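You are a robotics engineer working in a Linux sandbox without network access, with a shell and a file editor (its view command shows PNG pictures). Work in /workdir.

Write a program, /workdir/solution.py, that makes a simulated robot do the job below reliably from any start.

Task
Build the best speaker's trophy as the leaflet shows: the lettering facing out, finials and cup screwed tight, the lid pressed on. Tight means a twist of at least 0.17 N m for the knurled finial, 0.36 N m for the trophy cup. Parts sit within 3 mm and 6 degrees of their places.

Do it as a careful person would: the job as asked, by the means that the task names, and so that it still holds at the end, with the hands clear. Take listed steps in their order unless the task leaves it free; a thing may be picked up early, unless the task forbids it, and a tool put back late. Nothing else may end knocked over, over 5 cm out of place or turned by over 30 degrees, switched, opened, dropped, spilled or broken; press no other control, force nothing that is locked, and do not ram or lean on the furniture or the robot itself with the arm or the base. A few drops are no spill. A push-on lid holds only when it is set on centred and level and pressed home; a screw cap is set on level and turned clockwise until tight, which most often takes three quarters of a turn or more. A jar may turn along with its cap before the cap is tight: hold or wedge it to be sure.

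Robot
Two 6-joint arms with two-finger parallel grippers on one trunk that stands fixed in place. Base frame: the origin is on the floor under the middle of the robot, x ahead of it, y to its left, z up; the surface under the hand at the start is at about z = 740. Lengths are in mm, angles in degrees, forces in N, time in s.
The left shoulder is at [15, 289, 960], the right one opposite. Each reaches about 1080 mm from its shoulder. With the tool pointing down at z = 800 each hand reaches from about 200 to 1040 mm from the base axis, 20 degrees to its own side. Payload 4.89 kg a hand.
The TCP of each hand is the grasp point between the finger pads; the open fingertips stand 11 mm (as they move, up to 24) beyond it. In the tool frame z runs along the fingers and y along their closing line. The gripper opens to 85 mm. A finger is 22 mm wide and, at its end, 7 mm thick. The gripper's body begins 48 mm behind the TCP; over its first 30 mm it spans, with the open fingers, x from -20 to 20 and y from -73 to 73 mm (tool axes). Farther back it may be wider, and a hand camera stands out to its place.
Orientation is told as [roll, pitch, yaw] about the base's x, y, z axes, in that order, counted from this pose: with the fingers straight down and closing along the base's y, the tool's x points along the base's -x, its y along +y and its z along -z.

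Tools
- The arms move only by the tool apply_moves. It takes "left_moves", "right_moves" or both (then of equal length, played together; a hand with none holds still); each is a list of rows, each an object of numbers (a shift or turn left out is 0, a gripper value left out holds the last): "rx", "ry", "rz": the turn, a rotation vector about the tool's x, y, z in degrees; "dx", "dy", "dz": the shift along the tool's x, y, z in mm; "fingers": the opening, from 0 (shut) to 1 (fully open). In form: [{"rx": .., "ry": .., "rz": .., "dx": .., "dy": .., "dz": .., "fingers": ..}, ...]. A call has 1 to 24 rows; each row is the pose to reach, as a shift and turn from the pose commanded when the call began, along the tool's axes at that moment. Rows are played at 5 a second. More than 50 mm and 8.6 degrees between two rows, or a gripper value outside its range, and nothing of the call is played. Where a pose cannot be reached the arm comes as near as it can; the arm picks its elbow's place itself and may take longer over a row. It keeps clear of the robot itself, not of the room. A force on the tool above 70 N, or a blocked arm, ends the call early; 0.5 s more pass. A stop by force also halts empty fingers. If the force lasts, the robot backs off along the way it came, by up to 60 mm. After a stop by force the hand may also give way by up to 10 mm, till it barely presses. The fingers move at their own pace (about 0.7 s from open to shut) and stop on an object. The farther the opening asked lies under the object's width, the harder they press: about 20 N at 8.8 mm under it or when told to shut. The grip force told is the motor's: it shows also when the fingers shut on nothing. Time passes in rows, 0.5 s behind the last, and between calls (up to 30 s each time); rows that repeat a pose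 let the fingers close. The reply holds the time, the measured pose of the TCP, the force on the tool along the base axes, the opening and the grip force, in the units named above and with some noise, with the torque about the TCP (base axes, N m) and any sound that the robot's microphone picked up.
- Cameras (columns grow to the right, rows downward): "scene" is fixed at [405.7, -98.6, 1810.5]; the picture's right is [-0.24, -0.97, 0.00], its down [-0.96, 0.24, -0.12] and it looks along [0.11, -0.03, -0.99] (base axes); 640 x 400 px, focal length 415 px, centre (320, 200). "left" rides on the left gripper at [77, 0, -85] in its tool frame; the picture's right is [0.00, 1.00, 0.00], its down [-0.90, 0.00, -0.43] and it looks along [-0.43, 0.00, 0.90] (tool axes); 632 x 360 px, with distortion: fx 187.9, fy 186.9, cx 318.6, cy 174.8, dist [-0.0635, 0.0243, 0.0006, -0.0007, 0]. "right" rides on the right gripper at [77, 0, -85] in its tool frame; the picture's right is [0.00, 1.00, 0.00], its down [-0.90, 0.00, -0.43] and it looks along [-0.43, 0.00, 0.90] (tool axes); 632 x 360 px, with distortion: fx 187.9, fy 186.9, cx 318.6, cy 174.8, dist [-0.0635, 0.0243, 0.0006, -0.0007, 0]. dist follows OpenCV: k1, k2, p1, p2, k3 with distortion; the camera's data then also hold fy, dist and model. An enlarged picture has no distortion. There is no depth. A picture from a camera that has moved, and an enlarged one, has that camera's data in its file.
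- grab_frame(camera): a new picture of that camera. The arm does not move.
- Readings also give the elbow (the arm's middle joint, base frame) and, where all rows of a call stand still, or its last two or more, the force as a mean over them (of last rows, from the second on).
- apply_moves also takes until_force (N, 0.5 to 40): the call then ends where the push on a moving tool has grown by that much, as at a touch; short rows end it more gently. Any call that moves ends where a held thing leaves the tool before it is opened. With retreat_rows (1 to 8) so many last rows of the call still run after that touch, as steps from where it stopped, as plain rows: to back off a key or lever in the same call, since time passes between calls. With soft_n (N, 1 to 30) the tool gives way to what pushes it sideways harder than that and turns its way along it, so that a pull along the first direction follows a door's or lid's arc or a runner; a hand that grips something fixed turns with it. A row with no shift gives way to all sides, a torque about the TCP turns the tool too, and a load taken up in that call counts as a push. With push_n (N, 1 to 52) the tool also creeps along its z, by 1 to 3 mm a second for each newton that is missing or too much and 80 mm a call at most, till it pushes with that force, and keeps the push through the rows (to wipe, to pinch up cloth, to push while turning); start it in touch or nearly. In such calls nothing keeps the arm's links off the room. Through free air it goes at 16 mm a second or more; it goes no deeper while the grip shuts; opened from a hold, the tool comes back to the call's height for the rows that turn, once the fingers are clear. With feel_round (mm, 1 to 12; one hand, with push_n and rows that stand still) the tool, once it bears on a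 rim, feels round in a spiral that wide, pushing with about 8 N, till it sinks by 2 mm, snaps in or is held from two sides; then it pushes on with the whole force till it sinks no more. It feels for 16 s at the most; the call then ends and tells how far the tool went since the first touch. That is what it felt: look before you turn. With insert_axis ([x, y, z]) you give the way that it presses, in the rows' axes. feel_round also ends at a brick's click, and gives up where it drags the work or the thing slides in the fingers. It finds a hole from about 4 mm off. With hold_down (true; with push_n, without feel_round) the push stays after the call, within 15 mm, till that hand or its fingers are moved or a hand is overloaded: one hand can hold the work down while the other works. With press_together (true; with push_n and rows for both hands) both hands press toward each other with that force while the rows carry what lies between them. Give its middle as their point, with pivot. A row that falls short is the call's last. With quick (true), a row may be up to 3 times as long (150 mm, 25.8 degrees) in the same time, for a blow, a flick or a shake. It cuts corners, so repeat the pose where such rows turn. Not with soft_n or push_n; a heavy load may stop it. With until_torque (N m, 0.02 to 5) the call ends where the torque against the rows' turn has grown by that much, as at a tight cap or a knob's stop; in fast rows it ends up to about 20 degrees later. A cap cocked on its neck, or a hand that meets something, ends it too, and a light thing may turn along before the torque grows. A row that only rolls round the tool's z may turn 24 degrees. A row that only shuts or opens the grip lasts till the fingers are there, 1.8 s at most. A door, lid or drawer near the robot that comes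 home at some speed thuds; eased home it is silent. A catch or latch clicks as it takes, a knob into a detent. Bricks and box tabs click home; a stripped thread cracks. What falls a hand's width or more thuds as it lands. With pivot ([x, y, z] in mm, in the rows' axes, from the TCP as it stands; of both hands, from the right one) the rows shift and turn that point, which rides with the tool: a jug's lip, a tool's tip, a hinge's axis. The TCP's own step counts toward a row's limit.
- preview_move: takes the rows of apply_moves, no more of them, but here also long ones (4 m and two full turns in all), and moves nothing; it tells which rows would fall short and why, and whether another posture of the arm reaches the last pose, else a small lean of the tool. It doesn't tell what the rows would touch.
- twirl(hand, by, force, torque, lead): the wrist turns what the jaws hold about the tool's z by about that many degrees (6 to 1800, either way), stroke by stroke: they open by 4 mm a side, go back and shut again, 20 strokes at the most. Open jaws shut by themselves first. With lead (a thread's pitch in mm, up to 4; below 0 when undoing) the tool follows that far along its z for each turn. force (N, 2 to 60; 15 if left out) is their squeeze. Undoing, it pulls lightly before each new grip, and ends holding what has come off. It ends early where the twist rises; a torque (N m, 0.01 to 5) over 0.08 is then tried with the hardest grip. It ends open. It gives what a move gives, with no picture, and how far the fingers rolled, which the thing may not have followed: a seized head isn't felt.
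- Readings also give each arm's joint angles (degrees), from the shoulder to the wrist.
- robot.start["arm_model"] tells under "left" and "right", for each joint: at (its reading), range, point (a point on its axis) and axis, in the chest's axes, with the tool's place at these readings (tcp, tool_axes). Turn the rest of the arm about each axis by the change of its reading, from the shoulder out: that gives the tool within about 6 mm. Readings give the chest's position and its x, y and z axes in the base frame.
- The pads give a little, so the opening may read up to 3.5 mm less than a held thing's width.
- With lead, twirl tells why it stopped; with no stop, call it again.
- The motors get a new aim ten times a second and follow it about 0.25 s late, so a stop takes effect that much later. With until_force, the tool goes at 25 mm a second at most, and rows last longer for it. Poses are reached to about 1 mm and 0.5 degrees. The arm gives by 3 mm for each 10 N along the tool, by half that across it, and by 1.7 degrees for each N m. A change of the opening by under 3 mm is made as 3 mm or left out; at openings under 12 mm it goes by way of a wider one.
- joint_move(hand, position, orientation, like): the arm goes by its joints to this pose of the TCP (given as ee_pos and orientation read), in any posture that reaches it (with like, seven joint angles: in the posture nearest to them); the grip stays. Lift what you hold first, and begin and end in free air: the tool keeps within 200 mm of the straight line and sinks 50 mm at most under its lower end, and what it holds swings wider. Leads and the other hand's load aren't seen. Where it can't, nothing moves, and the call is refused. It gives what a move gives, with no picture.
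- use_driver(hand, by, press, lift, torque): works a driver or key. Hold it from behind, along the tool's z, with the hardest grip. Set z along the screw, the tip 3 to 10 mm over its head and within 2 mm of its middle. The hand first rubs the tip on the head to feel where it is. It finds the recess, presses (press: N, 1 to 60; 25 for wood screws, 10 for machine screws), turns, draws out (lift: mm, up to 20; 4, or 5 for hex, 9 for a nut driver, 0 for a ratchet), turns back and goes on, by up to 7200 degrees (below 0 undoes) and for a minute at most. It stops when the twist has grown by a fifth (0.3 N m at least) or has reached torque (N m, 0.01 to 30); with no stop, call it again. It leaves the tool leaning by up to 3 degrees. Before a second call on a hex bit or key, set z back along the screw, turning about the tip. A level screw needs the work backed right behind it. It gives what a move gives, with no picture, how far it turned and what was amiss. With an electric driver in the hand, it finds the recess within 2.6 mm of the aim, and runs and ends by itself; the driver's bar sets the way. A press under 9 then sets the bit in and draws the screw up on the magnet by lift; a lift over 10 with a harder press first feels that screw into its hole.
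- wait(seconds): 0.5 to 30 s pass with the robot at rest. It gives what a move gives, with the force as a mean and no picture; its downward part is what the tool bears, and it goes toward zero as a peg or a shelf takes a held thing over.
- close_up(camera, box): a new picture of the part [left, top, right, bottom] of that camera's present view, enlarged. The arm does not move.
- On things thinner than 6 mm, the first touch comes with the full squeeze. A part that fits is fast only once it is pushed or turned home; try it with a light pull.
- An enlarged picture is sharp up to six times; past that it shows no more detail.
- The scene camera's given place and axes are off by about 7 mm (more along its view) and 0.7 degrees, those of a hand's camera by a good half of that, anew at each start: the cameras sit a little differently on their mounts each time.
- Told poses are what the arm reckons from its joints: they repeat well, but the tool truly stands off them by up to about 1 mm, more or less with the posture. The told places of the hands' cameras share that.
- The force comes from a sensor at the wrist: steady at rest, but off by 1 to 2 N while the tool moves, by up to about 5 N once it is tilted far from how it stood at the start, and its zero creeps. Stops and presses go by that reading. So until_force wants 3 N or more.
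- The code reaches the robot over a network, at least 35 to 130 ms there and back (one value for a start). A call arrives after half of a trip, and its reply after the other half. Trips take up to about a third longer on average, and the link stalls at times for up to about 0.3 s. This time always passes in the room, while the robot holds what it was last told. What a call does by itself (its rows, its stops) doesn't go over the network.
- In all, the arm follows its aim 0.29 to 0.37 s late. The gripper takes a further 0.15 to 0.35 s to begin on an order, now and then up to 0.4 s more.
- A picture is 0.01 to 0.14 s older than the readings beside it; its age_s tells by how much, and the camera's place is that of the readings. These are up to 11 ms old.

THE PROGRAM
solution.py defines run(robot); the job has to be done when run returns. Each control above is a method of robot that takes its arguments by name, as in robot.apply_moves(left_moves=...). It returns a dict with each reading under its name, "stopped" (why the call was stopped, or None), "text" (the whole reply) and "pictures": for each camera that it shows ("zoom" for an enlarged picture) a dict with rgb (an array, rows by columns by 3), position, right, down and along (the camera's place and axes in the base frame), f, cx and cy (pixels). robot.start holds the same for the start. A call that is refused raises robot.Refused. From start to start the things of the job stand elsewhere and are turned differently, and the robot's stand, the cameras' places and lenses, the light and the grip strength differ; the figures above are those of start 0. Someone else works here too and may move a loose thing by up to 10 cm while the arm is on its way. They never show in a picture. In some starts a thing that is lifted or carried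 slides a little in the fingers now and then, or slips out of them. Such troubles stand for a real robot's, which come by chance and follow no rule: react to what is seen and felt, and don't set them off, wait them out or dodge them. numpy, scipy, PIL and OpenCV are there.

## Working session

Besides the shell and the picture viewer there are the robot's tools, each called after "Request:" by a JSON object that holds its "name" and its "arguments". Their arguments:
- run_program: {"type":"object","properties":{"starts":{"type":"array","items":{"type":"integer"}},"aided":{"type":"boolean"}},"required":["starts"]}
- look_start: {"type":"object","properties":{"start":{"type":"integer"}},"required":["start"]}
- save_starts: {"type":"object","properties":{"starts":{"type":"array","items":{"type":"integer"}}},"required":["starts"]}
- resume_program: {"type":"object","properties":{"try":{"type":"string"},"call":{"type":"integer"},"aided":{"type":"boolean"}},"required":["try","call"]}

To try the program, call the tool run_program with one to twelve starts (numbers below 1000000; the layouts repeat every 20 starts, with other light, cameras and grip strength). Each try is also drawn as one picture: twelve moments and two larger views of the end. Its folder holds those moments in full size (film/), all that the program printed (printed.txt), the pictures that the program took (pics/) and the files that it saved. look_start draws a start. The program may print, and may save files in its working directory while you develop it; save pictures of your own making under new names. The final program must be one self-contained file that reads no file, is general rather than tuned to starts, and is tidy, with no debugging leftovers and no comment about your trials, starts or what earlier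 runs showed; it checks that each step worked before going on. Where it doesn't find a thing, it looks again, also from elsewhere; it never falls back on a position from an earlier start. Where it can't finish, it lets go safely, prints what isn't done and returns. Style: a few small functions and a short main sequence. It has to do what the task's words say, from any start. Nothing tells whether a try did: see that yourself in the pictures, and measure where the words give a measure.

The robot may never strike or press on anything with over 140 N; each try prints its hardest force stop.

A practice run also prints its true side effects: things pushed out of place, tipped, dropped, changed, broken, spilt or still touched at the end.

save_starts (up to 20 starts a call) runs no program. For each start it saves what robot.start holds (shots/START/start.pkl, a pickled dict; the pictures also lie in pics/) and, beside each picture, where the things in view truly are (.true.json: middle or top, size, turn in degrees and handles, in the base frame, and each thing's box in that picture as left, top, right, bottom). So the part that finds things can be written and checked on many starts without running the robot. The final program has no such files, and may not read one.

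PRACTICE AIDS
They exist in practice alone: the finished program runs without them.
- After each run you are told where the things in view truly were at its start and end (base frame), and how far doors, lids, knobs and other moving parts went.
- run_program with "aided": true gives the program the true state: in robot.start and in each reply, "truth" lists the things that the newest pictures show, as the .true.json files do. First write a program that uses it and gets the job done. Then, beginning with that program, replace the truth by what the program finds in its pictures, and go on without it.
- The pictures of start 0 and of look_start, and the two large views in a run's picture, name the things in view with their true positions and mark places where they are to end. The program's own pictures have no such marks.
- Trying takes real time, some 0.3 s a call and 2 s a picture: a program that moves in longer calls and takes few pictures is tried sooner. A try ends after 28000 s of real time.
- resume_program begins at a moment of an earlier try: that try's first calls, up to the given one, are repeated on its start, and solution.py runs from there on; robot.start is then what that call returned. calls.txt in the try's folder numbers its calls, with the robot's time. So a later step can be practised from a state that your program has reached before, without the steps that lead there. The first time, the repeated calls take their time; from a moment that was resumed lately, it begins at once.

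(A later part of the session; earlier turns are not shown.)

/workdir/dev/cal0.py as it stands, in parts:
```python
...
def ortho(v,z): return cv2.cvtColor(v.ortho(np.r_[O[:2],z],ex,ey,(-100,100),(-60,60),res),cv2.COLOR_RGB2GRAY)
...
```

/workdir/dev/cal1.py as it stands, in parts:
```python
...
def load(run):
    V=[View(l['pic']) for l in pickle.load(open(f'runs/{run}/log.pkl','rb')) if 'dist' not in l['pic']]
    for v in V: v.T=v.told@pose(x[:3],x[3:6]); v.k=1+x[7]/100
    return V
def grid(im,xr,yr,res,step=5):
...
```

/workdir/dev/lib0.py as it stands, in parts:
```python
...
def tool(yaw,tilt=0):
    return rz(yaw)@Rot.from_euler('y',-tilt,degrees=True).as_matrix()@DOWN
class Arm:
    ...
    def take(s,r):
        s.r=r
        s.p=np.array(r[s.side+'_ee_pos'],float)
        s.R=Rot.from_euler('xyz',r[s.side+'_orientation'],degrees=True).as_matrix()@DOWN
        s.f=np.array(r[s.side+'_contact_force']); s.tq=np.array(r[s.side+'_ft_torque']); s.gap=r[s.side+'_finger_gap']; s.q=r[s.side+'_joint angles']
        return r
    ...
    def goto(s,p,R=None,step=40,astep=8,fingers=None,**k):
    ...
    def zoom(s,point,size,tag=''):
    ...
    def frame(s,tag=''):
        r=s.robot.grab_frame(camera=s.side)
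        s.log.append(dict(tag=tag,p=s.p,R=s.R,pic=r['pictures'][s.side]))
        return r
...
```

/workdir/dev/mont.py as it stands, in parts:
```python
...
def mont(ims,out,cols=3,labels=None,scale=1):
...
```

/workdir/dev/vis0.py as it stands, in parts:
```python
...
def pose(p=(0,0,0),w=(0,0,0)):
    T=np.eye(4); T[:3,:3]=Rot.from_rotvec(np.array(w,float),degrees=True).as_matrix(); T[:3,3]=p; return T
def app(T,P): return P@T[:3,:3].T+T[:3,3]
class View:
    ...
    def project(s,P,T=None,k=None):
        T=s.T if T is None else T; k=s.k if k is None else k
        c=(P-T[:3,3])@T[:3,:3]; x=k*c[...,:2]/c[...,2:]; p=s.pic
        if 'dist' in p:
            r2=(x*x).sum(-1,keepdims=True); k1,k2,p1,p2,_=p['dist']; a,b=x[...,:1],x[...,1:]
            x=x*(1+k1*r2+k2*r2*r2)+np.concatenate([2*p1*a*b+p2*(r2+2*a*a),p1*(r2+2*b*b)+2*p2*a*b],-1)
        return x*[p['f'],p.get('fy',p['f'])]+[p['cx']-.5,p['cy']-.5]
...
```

View /workdir/tmp/a.png

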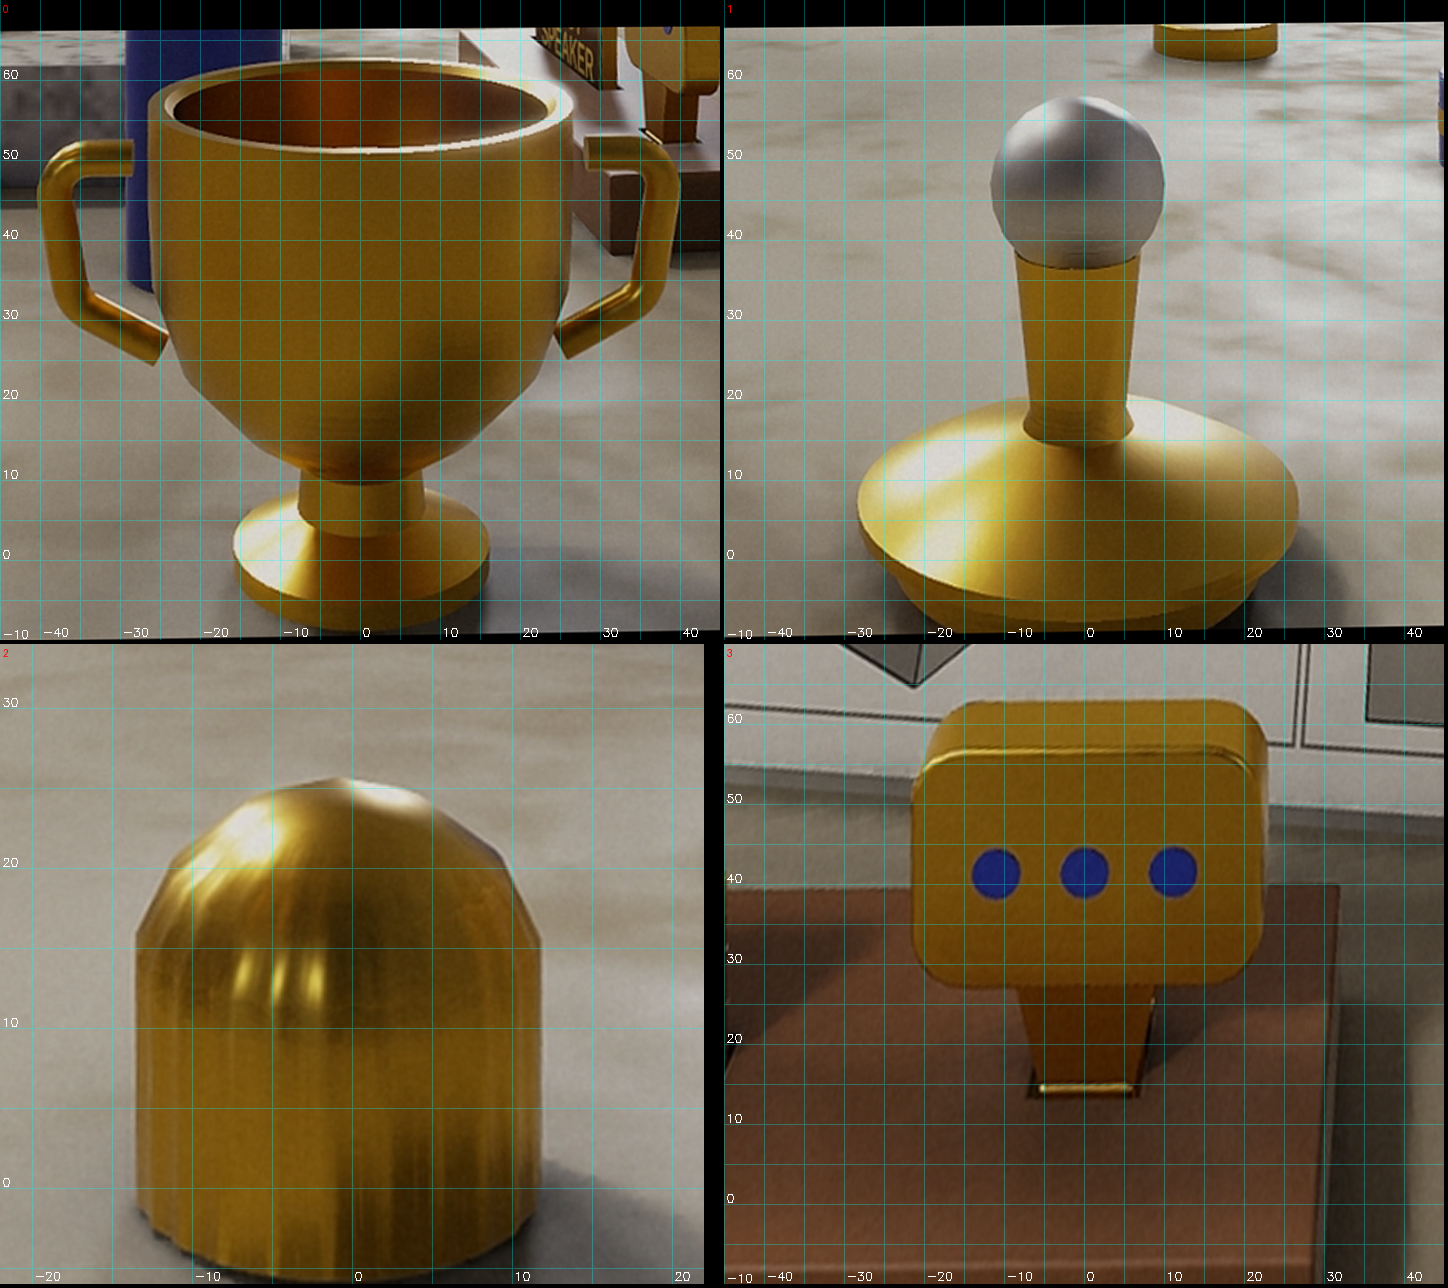

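```bash
cd /workdir; cat > dev/core1.py <<'E'
from vis0 import *
class Shape:
    def __init__(s,solids,marks=()):
        s.planes=[];E=[]
        for pts in solids:
            h=ConvexHull(pts); s.planes.append(np.unique(h.equations.round(5),axis=0))
            for i,(tri,near) in enumerate(zip(h.simplices,h.neighbors)):
                for k,j in enumerate(near):
                    n,m=h.equations[i,:3],h.equations[j,:3]
                    if j>i and n@m<.99999: E.append([pts[tri[k-1]],pts[tri[k-2]],n,m,[n@m<.5]*3])
        for ring,n in marks:
            E+=[[a,b,n,n,[1]*3] for a,b in zip(ring,np.roll(ring,1,0))]
        s.A,s.B,s.N,s.M,sharp=np.array(E,float).transpose(1,0,2); s.sharp=sharp[:,0]>0
    def hides(s,eye,P):
        hid=np.zeros(len(P),bool)
        for pl in s.planes:
            a=pl[:,:3]@eye+pl[:,3]+.15; b=P@pl[:,:3].T+pl[:,3]+.15
            with np.errstate(all='ignore'): t=a/(a-b)
            enter=np.where((a>0)&(b<a),t,0).max(1); leave=np.where((a<=0)&(b>0),t,1).min(1)
            hid|=(enter<leave)&~((a>0)&(b>0)).any(1)
        return hid
    def outline(s,eye,step):
        f,g=((eye-s.A)*s.N).sum(1)>0,((eye-s.A)*s.M).sum(1)>0
        k=(f!=g)|(f&s.sharp); A,D=s.A[k],(s.B-s.A)[k]
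        u=A-eye; L=np.linalg.norm(np.cross(u,D),axis=1)/(u*u).sum(1); c=np.cumsum(L)
        t=np.arange(step/2,c[-1],step); i=np.searchsorted(c,t)
        P=A[i]+D[i]*(1-(c[i]-t)/L[i])[:,None]; D=D[i]/np.linalg.norm(D[i],axis=1,keepdims=True)
        k=~s.hides(eye,P); return P[k],D[k]
def circle(r,z,x=0,y=0,n=40):
    a=np.arange(n)*2*np.pi/n; return np.c_[x+r*np.cos(a),y+r*np.sin(a),np.full(n,z)]
def rect(w,d,z,x=0,y=0): return np.array([[x+i*w/2,y+j*d/2,z] for i,j in((1,1),(-1,1),(-1,-1),(1,-1))])
def box(w,d,z0,z1,x=0,y=0): return np.r_[rect(w,d,z0,x,y),rect(w,d,z1,x,y)]
def lathe(*prof,x=0,y=0): return np.vstack([circle(r,z,x,y) for r,z in prof])
UP=np.array([0,0,1.])
def edges(v,sig):
    if not hasattr(v,'cache'): v.cache={}
    if sig not in v.cache:
        im=np.log(cv2.GaussianBlur(v.rgb.astype(np.float32),(0,0),sig)+12)
        ch=im@np.array([[.3,.5,.2],[1.2,0,-1.2],[1,-2,1]],np.float32).T
        gx,gy=cv2.Sobel(ch,-1,1,0)*sig/3.2,cv2.Sobel(ch,-1,0,1)*sig/3.2
        v.cache[sig]=np.dstack([(gx*gx).sum(2),(gx*gy).sum(2),(gy*gy).sum(2)])
    return v.cache[sig]
def strength(v,uv,n,sig):
    J=cv2.remap(edges(v,sig),uv[...,0].astype(np.float32),uv[...,1].astype(np.float32),cv2.INTER_LINEAR)
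    a,b=n[...,0],n[...,1]
    across=J[...,0]*a*a+2*J[...,1]*a*b+J[...,2]*b*b
    return np.sqrt(np.maximum(across,0))-np.sqrt(np.maximum(J[...,0]+J[...,2]-across,0))
def samples(v,shape,T,px=5):
    P,D=shape.outline(app(np.linalg.inv(T),v.T[:3,3]),px/v.pic['f'])
    uv=v.project(app(T,P)); d=v.project(app(T,P+.1*D))-uv; n=d[:,::-1]*[1,-1]/np.linalg.norm(d,axis=1,keepdims=True)
    k=(uv>3).all(1)&(uv<np.array(v.rgb.shape[1::-1])-4).all(1)
    return P[k],uv[k],n[k]
def match(v,uv,n,reach,sig=1.):
    t=np.arange(-reach,reach+.01,.25)
    S=strength(v,uv[:,None]+t[:,None]*n[:,None],n[:,None],sig)
    W=S*np.exp(-.5*(t/reach)**2); i=W.argmax(1)
    s=S[np.arange(len(S)),i]; ok=(s>.03)&(i>0)&(i<len(t)-1)
    w=np.maximum(S-.7*s[:,None],0)*(abs(t-t[i][:,None])<1.3)
    d=(w*t).sum(1)/(w.sum(1)+1e-9)
    return uv+d[:,None]*n,ok*np.minimum(s/.15,1),d
def draw(v,shape,T,z=2):
    P,uv,n=samples(v,shape,T); im=cv2.resize(v.rgb,None,fx=z,fy=z,interpolation=cv2.INTER_CUBIC)
    for q in uv: cv2.circle(im,tuple(int(round(((a+.5)*z-.5)*16)) for a in q),16,(0,255,0),-1,cv2.LINE_AA,4)
    return im
E
cat > dev/dims.py <<'E'
import sys; sys.path.insert(0,'dev')
from core1 import *; from cal1 import load,mont
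from scipy.spatial import cKDTree
def base(d):
    h,bw,bd,bh,by,sw,sd,rx,ry,rz,rr,kw,kd,ky,W,D=d
    return Shape([box(W,D,0,h),box(bw,bd,h,bh,0,by)]+[lathe((rr,h),(rr,rz-1.3),(rr-1.2,rz),x=s*rx,y=ry) for s in(1,-1)],[(rect(sw,sd,bh,0,by),UP),(rect(kw,kd,h,0,ky),UP)])
def fitdims(V,make,d0,x0,free_cam=False,reaches=(12,8,5,3,2,2)):
    d0=np.array(d0,float); x=np.r_[x0,d0,np.zeros(7)]; nd=len(d0); T0=[v.T.copy() for v in V]; k0=V[0].k
    def setup(x):
        for v,T in zip(V,T0): v.T=T@pose(x[-7:-4],x[-4:-1]); v.k=k0*(1+x[-1]/100)
        return make(x[4:4+nd]),pose(x[:3],[0,0,x[3]])
    for reach in reaches:
        sh,T=setup(x); M=[]
        for v in V:
            P,uv,n=samples(v,sh,T)
            q,w,d=match(v,uv,n,reach,1. if reach<6 else 2.); M.append((uv,q,w,n))
        def res(x):
            sh,T=setup(x); out=[]
            for v,(uv0,q,w,n0) in zip(V,M):
                P,uv,n=samples(v,sh,T,2)
                i=cKDTree(np.c_[uv,abs(n)*3]).query(np.c_[uv0,abs(n0)*3])[1]
                out.append(w*((uv[i]-q)*n[i]).sum(1)*np.sign((n[i]*n0).sum(1)))
            return np.concatenate(out)
        r=res(x); idx=[i for i in range(len(x)) if free_cam or i<4+nd]
        J=np.array([(res(x+np.eye(len(x))[i]*.03)-r)/.03 for i in idx]).T
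        J[abs(J).max(1)>30]=0
        dx=np.zeros(len(idx))
        for _ in range(10):
            W=1/(1+((r+J@dx)/(reach/4))**2)
            dx=np.linalg.solve(J.T@(J*W[:,None])+np.eye(len(idx))*1,-J.T@(W*r))
        x[idx]+=dx
    print('pose',x[:4],'dims',x[4:4+nd],'cam',x[-7:],'med',np.median(abs(r)))
    return setup(x)
if __name__=='__main__':
    V=load('003_start6'); V=V[0::4]+V[1::4]+[V[6],V[7],V[2],V[3]]
    sh,T=fitdims(V,base,[28,84,14.5,38,-33,74,6,55,12,132,3,13,9,12,170,90],[558,-92,740,-89],True)
    mont([draw(V[i],sh,T,1.5) for i in (0,1,2,4,8,9,16,18)],'tmp/a.png',2)
E
time python3 dev/dims.py
```

```text
pose [557.   -92.35 739.26 -88.82] dims [ 28.31  81.24  13.49  39.89 -32.92  71.23   5.12  54.86  11.97 132.33   2.93  12.57   8.84  11.95 169.69  89.8 ] cam [ 0.29 -0.46  1.23 -0.11 -0.06  0.2  -0.63] med 0.3183787951827129
real	0m58.468s
user	1m47.116s
sys	0m0.399s
```

View /workdir/tmp/a.png

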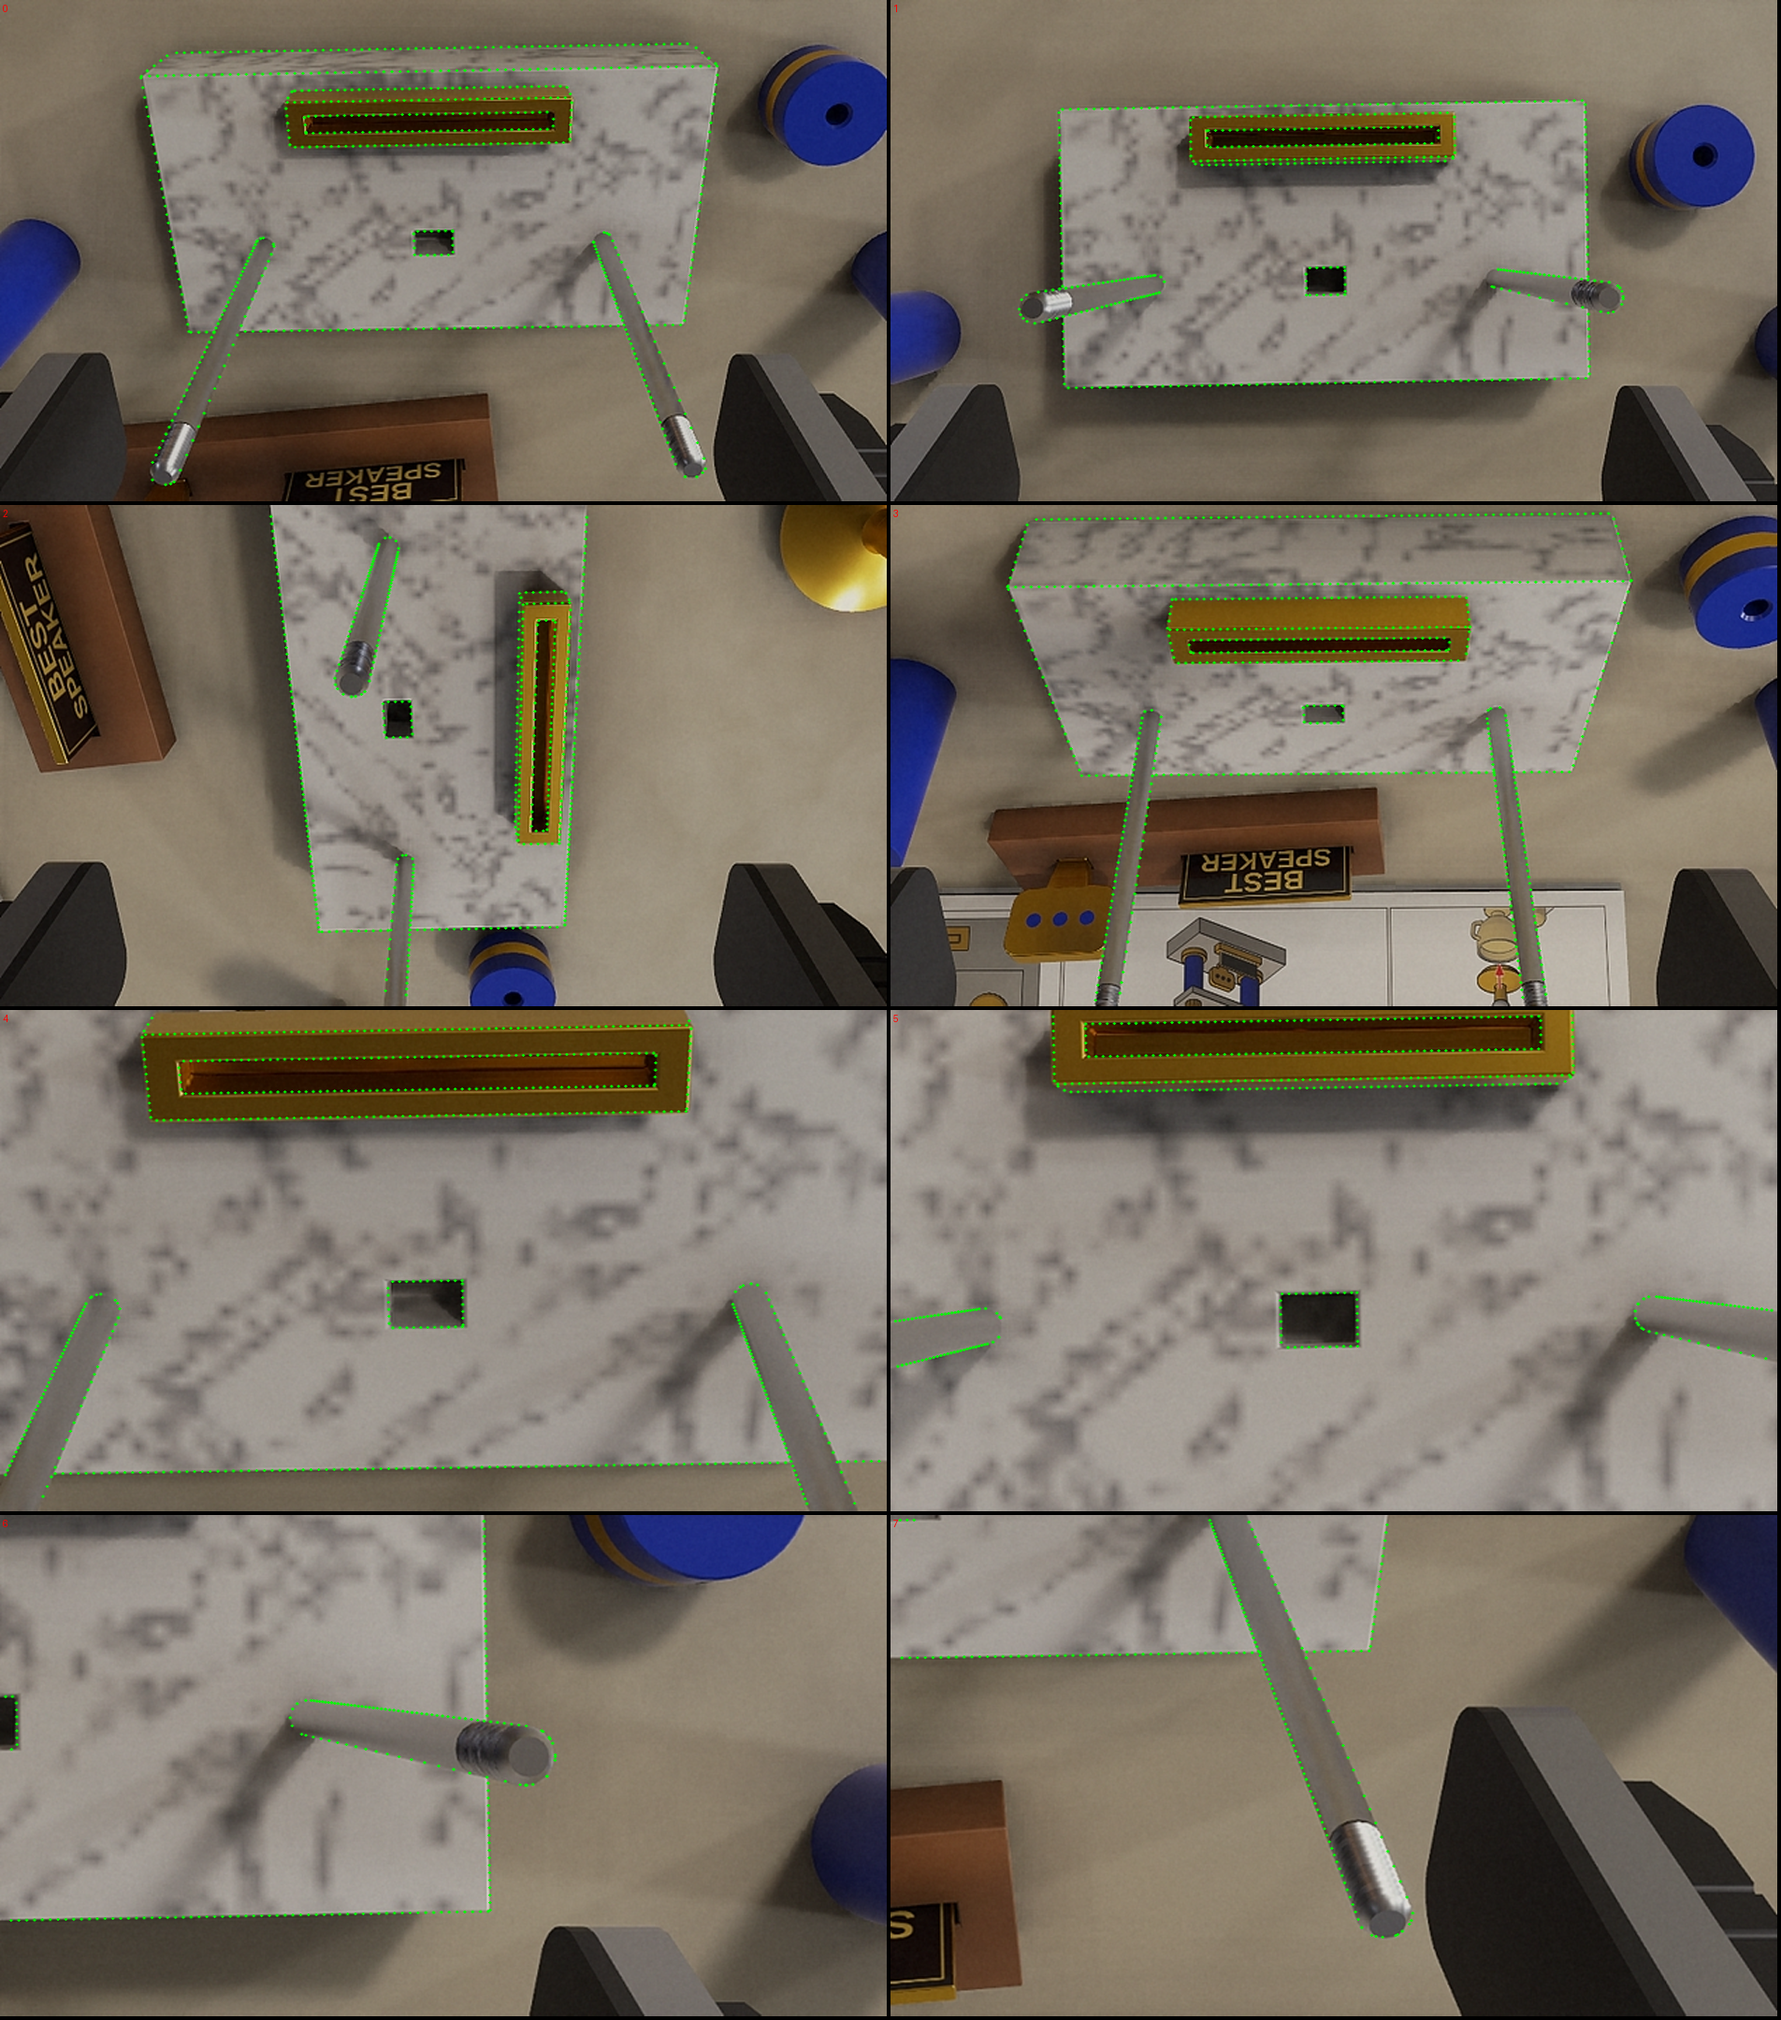

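```bash
cd /workdir; export OMP_NUM_THREADS=1; sed -i 's/^x=np.array.*/x=np.array([3.14,1.54,10.5,-.27,.15,-.11,0,-1.13])/' dev/cal1.py; cat > dev/dims2.py <<'E'
from dims import *
V=load('004_start6'); out=[]
def shelf(d):
    W,D,h,hx,hr,sz,sr=d
    return Shape([box(W,D,0,h),lathe((sr,h),(sr,sz-1.3),(sr-1.2,sz))],[(circle(hr,h,s*hx),UP) for s in(1,-1)])
sh,T=fitdims(V[30:34],shelf,[150,52,10,55,3.75,45,3],[725,199,740,-161]); out+=[draw(V[i],sh,T,1.5) for i in (30,32)]
def ring(d):
    r,h,r1,r2=d
    return Shape([lathe((r,0),(r,h))],[(circle(r1,h),UP),(circle(r2,h-1),UP)])
sh,T=fitdims(V[7:10],ring,[20,10,4.5,3.4],[446,-285,740,0]); out+=[draw(V[9],sh,T,1.5)]
sh,T=fitdims(V[13:16],ring,[15,68,4.5,3.4],[590,-237,740,0]); out+=[draw(V[15],sh,T,1.5)]
sh,T=fitdims(V[28:30],ring,[17,22,4.5,3.4],[528,34,740,0]); out+=[draw(V[28],sh,T,1.5)]
def bub(w,t,z0,z1,r):
    a=np.radians(np.arange(0,91,15))
    return np.array([[sx*(w/2-r+r*np.cos(b)),sy*t/2,zz+sz*r*np.sin(b)] for b in a for sx in(1,-1) for sy in(1,-1) for zz,sz in((z0+r,-1),(z1-r,1))])
def holder(d):
    W,D,h,px,py,pw,pt,pz,bx,by,bw,bt,b0,b1,br=d
    return Shape([box(W,D,0,h),box(pw,pt,h,pz,px,py),bub(bw,bt,b0,b1,br)+[bx,by,0]])
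sh,T=fitdims(V[16:28],holder,[160,44,16,-32,0,70,4,38,50,.5,44,8,28,58,7],[682,-147,740,-84]); out+=[draw(V[i],sh,T,1.5) for i in (24,25,26)]
mont(out,'tmp/a.png',2)
E
time python3 dev/dims2.py
```

```text
pose [ 724.15  199.03  741.24 -160.79] dims [149.34  51.98  10.12  54.79   3.47  44.3    2.57] cam [0. 0. 0. 0. 0. 0. 0.] med 0.3262059138600947
pose [ 445.3  -285.74  740.33   -0.65] dims [19.7   9.28  3.15  3.4 ] cam [0. 0. 0. 0. 0. 0. 0.] med 0.5248662687160561
pose [ 588.91 -237.57  740.22   -0.01] dims [14.82 67.28  3.35  3.4 ] cam [0. 0. 0. 0. 0. 0. 0.] med 0.28574184429690097
pose [527.    33.5  740.7    2.28] dims [16.85 20.82  3.15  3.4 ] cam [0. 0. 0. 0. 0. 0. 0.] med 0.2018387756557728
pose [ 681.46 -148.04  740.41  -83.7 ] dims [159.49  43.84  14.94 -32.08   0.11  70.61   4.09  36.78  49.69   0.08  43.39   7.16  27.66  56.75   6.75] cam [0. 0. 0. 0. 0. 0. 0.] med 0.3803127140515554
real	0m20.259s
user	0m19.689s
sys	0m0.491s
```

View /workdir/tmp/a.png

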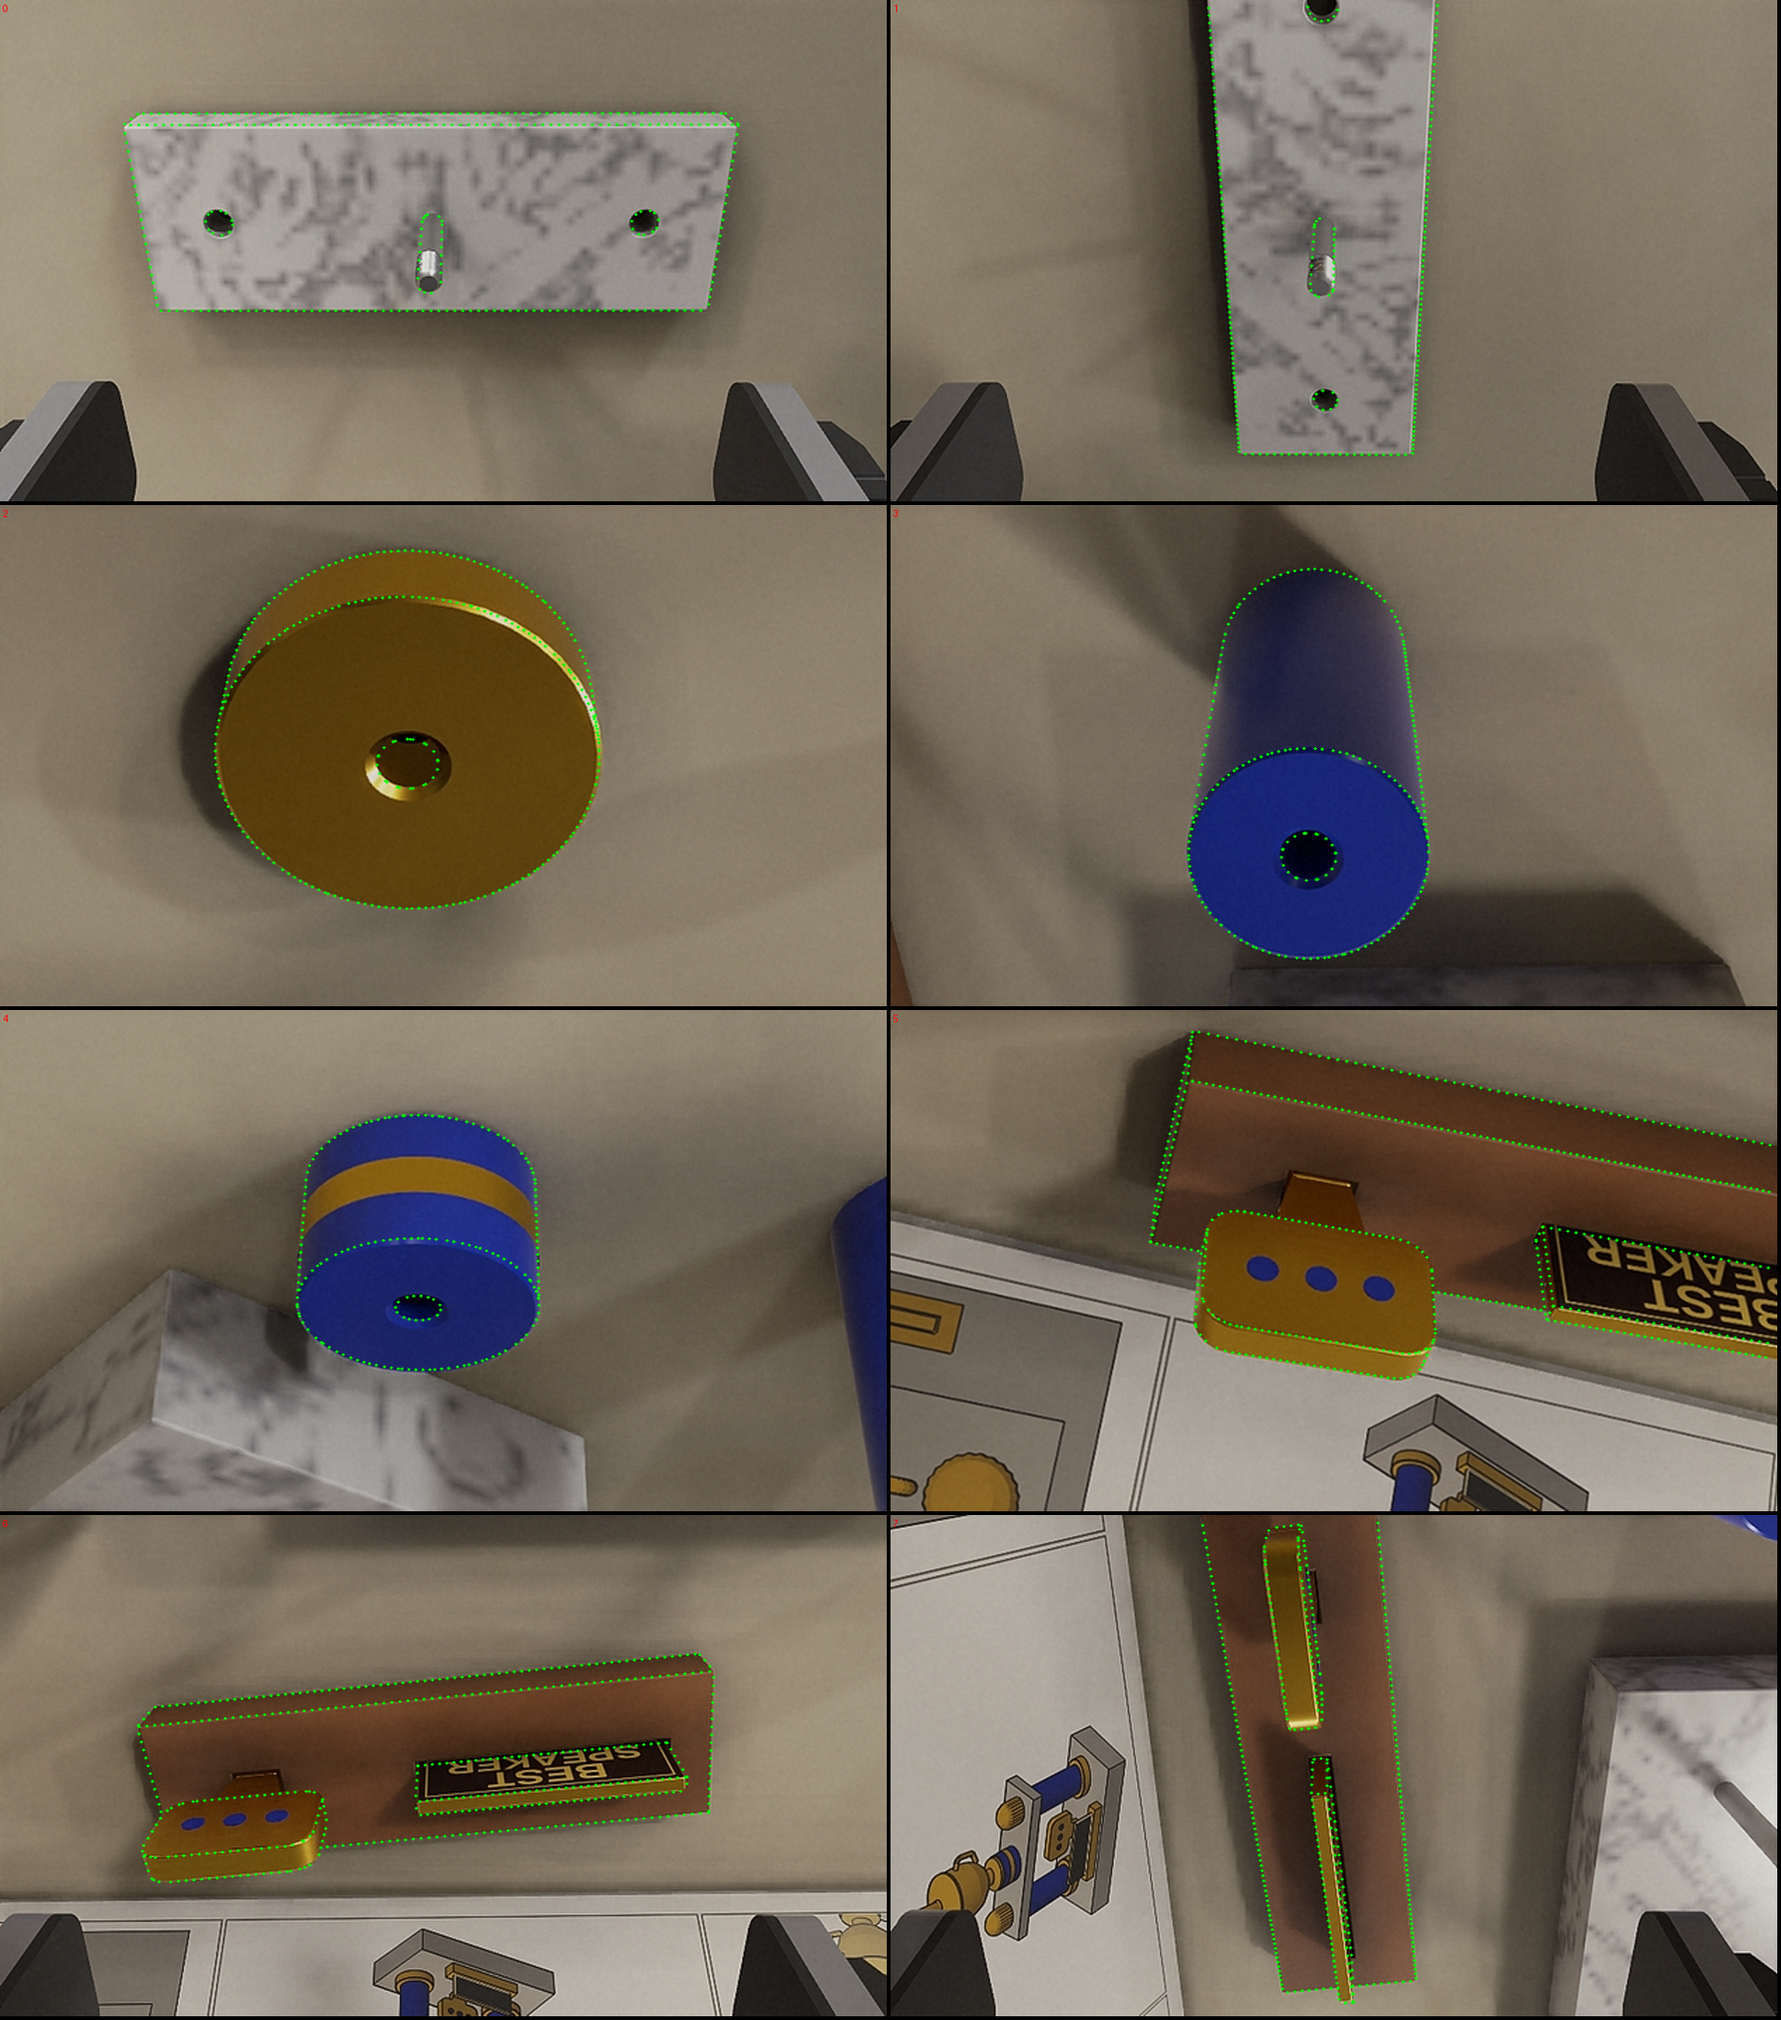

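```bash
cd /workdir; cat dev/lib0.py > solution.py; cat >> solution.py <<'E'
def run(robot):
    L=Arm(robot,'left'); A=Arm(robot,'right')
    L.goto([450,330,1000],tool(-90,60)); L.goto([450,330,1000],tool(-90,64.5))
    for d in ([100,0,0],[0,-60,0],[0,0,3],[.4,0,0],[.4,0,0],[0,.3,0],[0,-.3,0]):
        p0=A.p.copy(); t=p0+d
        r=A.goto(t); print('move',d,r['t'],(A.p-t).round(1),r['right_orientation'])
        for i in range(3):
            r=A.take(robot.wait(seconds=.5)); print('   ',r['t'],(A.p-t).round(1),r['right_orientation'],A.f)
    for yaw in (0,90):
        A.goto([450,-100,950],tool(yaw))
        for g in (85,40,0):
            r=A.goto([450,-100,950],tool(yaw),fingers=g); r=A.take(robot.wait(seconds=1)); print(g,A.gap,r['right_gripper_force'])
            L.zoom([450,-100,1010],420,f'grip{yaw}_{g}'); L.log[-1]['other']=(A.p,A.R)
            if yaw==0: A.frame()
    pickle.dump(L.log+A.log,open('log.pkl','wb'))
E
```

```text
(no output)
```

Request:
{"name": "run_program", "arguments": {"starts": [6]}}

```text
start 6: the program ran to its end; ended at 62 s after 53 calls; force stops 0; side effects: none; picture: runs/005_start6/film.png
truly, at the start (base frame, mm): trophy base middle [558.0, -92.0, 806.0], turned -89.0 degrees; engraved plate middle [679.0, -116.0, 761.0], turned -84.0 degrees; speech bubble middle [688.0, -197.0, 771.0], turned -84.0 degrees; column foot middle [446.0, -285.0, 745.0], turned 122.0 degrees; trophy column middle [590.0, -237.0, 774.0], turned 125.0 degrees; column foot middle [472.0, 177.0, 745.0], turned -123.0 degrees; trophy column middle [593.0, 78.0, 774.0], turned 179.0 degrees; marble shelf middle [725.0, 199.0, 762.0], turned -161.0 degrees; short riser middle [528.0, 34.0, 751.0], turned 3.0 degrees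; knurled finial middle [309.0, -227.0, 753.0], turned 125.0 degrees; knurled finial middle [523.0, -379.0, 753.0], turned -108.0 degrees; trophy cup middle [617.0, -348.0, 769.0], turned -179.0 degrees; trophy lid middle [422.0, -149.0, 769.0], turned 104.0 degrees; plate holder middle [682.0, -147.0, 748.0], turned -84.0 degrees; leaflet middle [829.0, -161.0, 873.0], turned -89.0 degrees
truly, at the end (base frame, mm): trophy base middle [558.0, -92.0, 806.0], turned -89.0 degrees; engraved plate middle [679.0, -116.0, 761.0], turned -84.0 degrees; speech bubble middle [688.0, -197.0, 771.0], turned -84.0 degrees; column foot middle [446.0, -285.0, 745.0], turned 122.0 degrees; trophy column middle [590.0, -237.0, 774.0], turned 125.0 degrees; column foot middle [472.0, 177.0, 745.0], turned -123.0 degrees; trophy column middle [593.0, 78.0, 774.0], turned 179.0 degrees; marble shelf middle [725.0, 199.0, 762.0], turned -161.0 degrees; short riser middle [528.0, 34.0, 751.0], turned 3.0 degrees; knurled finial middle [309.0, -227.0, 753.0], turned 125.0 degrees; knurled finial middle [523.0, -379.0, 753.0], turned -108.0 degrees; trophy cup middle [617.0, -348.0, 769.0], turned -179.0 degrees; trophy lid middle [422.0, -149.0, 769.0], turned 104.0 degrees; plate holder middle [682.0, -147.0, 748.0], turned -84.0 degrees; leaflet middle [829.0, -161.0, 873.0], turned -89.0 degrees
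move [100, 0, 0] 6.3 [ 0.2  0.7 -0.1] [0.0, 0.1, 0.0]
    7.4 [0.  0.5 0.1] [0.0, 0.0, 0.0] [-0.8 -0.2  0.2]
    8.5 [0.  0.5 0.1] [0.0, 0.0, 0.0] [-0.5 -0.3 -0.2]
    9.6 [0.  0.5 0.1] [0.0, 0.0, 0.0] [-0.6 -0.1 -0.1]
move [0, -60, 0] 10.9 [ 0.1 -0.5  0.3] [0.1, 0.0, 0.0]
    11.9 [ 0.1 -0.6  0.2] [0.0, 0.0, 0.0] [-0.2  0.2  0.1]
    13.0 [ 0.1 -0.6  0.2] [0.0, 0.0, 0.0] [-0.1 -0.2 -0.2]
    14.1 [ 0.1 -0.6  0.2] [0.0, 0.0, 0.0] [0.3 0.2 0.3]
move [0, 0, 3] 15.2 [0.1 0.1 0.1] [0.0, 0.0, 0.0]
    16.3 [0.1 0.1 0. ] [0.0, 0.0, 0.0] [ 0.5 -0.3 -0.4]
    17.4 [0.1 0.1 0. ] [0.0, 0.0, 0.0] [ 0.   0.1 -0.7]
    18.4 [0.1 0.1 0. ] [0.0, 0.0, 0.0] [ 0.2  0.3 -0.4]
move [0.4, 0, 0] 19.5 [-0.4  0.   0. ] [0.0, 0.0, 0.0]
    20.6 [-0.4  0.   0. ] [0.0, 0.0, 0.0] [-0.5  0.3 -0.4]
    21.7 [-0.4  0.   0. ] [0.0, 0.0, 0.0] [ 0.   0.2 -0.1]
    22.8 [-0.4  0.   0. ] [0.0, 0.0, 0.0] [ 0.2  0.  -0.3]
move [0.4, 0, 0] 23.9 [ 0.6 -0.1 -0.1] [0.0, 0.0, 0.0]
    24.9 [ 0.6 -0.2 -0.1] [0.0, 0.0, 0.0] [ 0.   0.3 -0.2]
    26.0 [ 0.6 -0.2 -0.1] [0.0, 0.0, 0.0] [ 0.3  0.1 -0.4]
    27.1 [ 0.6 -0.2 -0.1] [0.0, 0.0, 0.0] [-0.1  0.  -0.3]
move [0, 0.3, 0] 28.2 [ 0.  -0.3  0. ] [0.0, 0.0, 0.0]
    29.3 [ 0.  -0.3  0. ] [0.0, 0.0, 0.0] [-0.1  0.  -0.6]
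    30.4 [ 0.  -0.3  0. ] [0.0, 0.0, 0.0] [ 0.   0.  -0.2]
    31.4 [ 0.  -0.3  0. ] [0.0, 0.0, 0.0] [-0.3  0.2  0. ]
move [0, -0.3, 0] 32.5 [0.  0.3 0. ] [0.0, 0.0, 0.0]
    33.6 [0.  0.3 0. ] [0.0, 0.0, 0.0] [-0.3  0.8  0. ]
    34.7 [0.  0.3 0. ] [0.0, 0.0, 0.0] [-0.1  0.3  0. ]
    35.8 [0.  0.3 0. ] [0.0, 0.0, 0.0] [-0.1  0.  -0.3]
85 85.2 0.1
40 40.5 0.0
0 0.0 18.1
85 85.2 0.1
40 40.5 0.0
0 0.0 17.4
```

```bash
cd /workdir; export OMP_NUM_THREADS=1; cat > dev/g.py <<'E'
from cal1 import *
L=pickle.load(open('runs/005_start6/log.pkl','rb'))
out=[]
for l in L:
    if 'other' in l and l['tag'] in('grip0_85','grip90_85','grip90_40','grip90_0'):
        v=View(l['pic']); p=l['other'][0]
        out.append(grid(v.ortho(p,np.array([1.,0,0]),np.array([0,0,1.]),(-120,120),(-40,180),3.5),(-120,120),(-40,180),3.5,10))
out+=[l['pic']['rgb'] for l in L[-2:]]
mont(out,'tmp/a.png',2)
E
python3 dev/g.py
```

```text
(no output)
```

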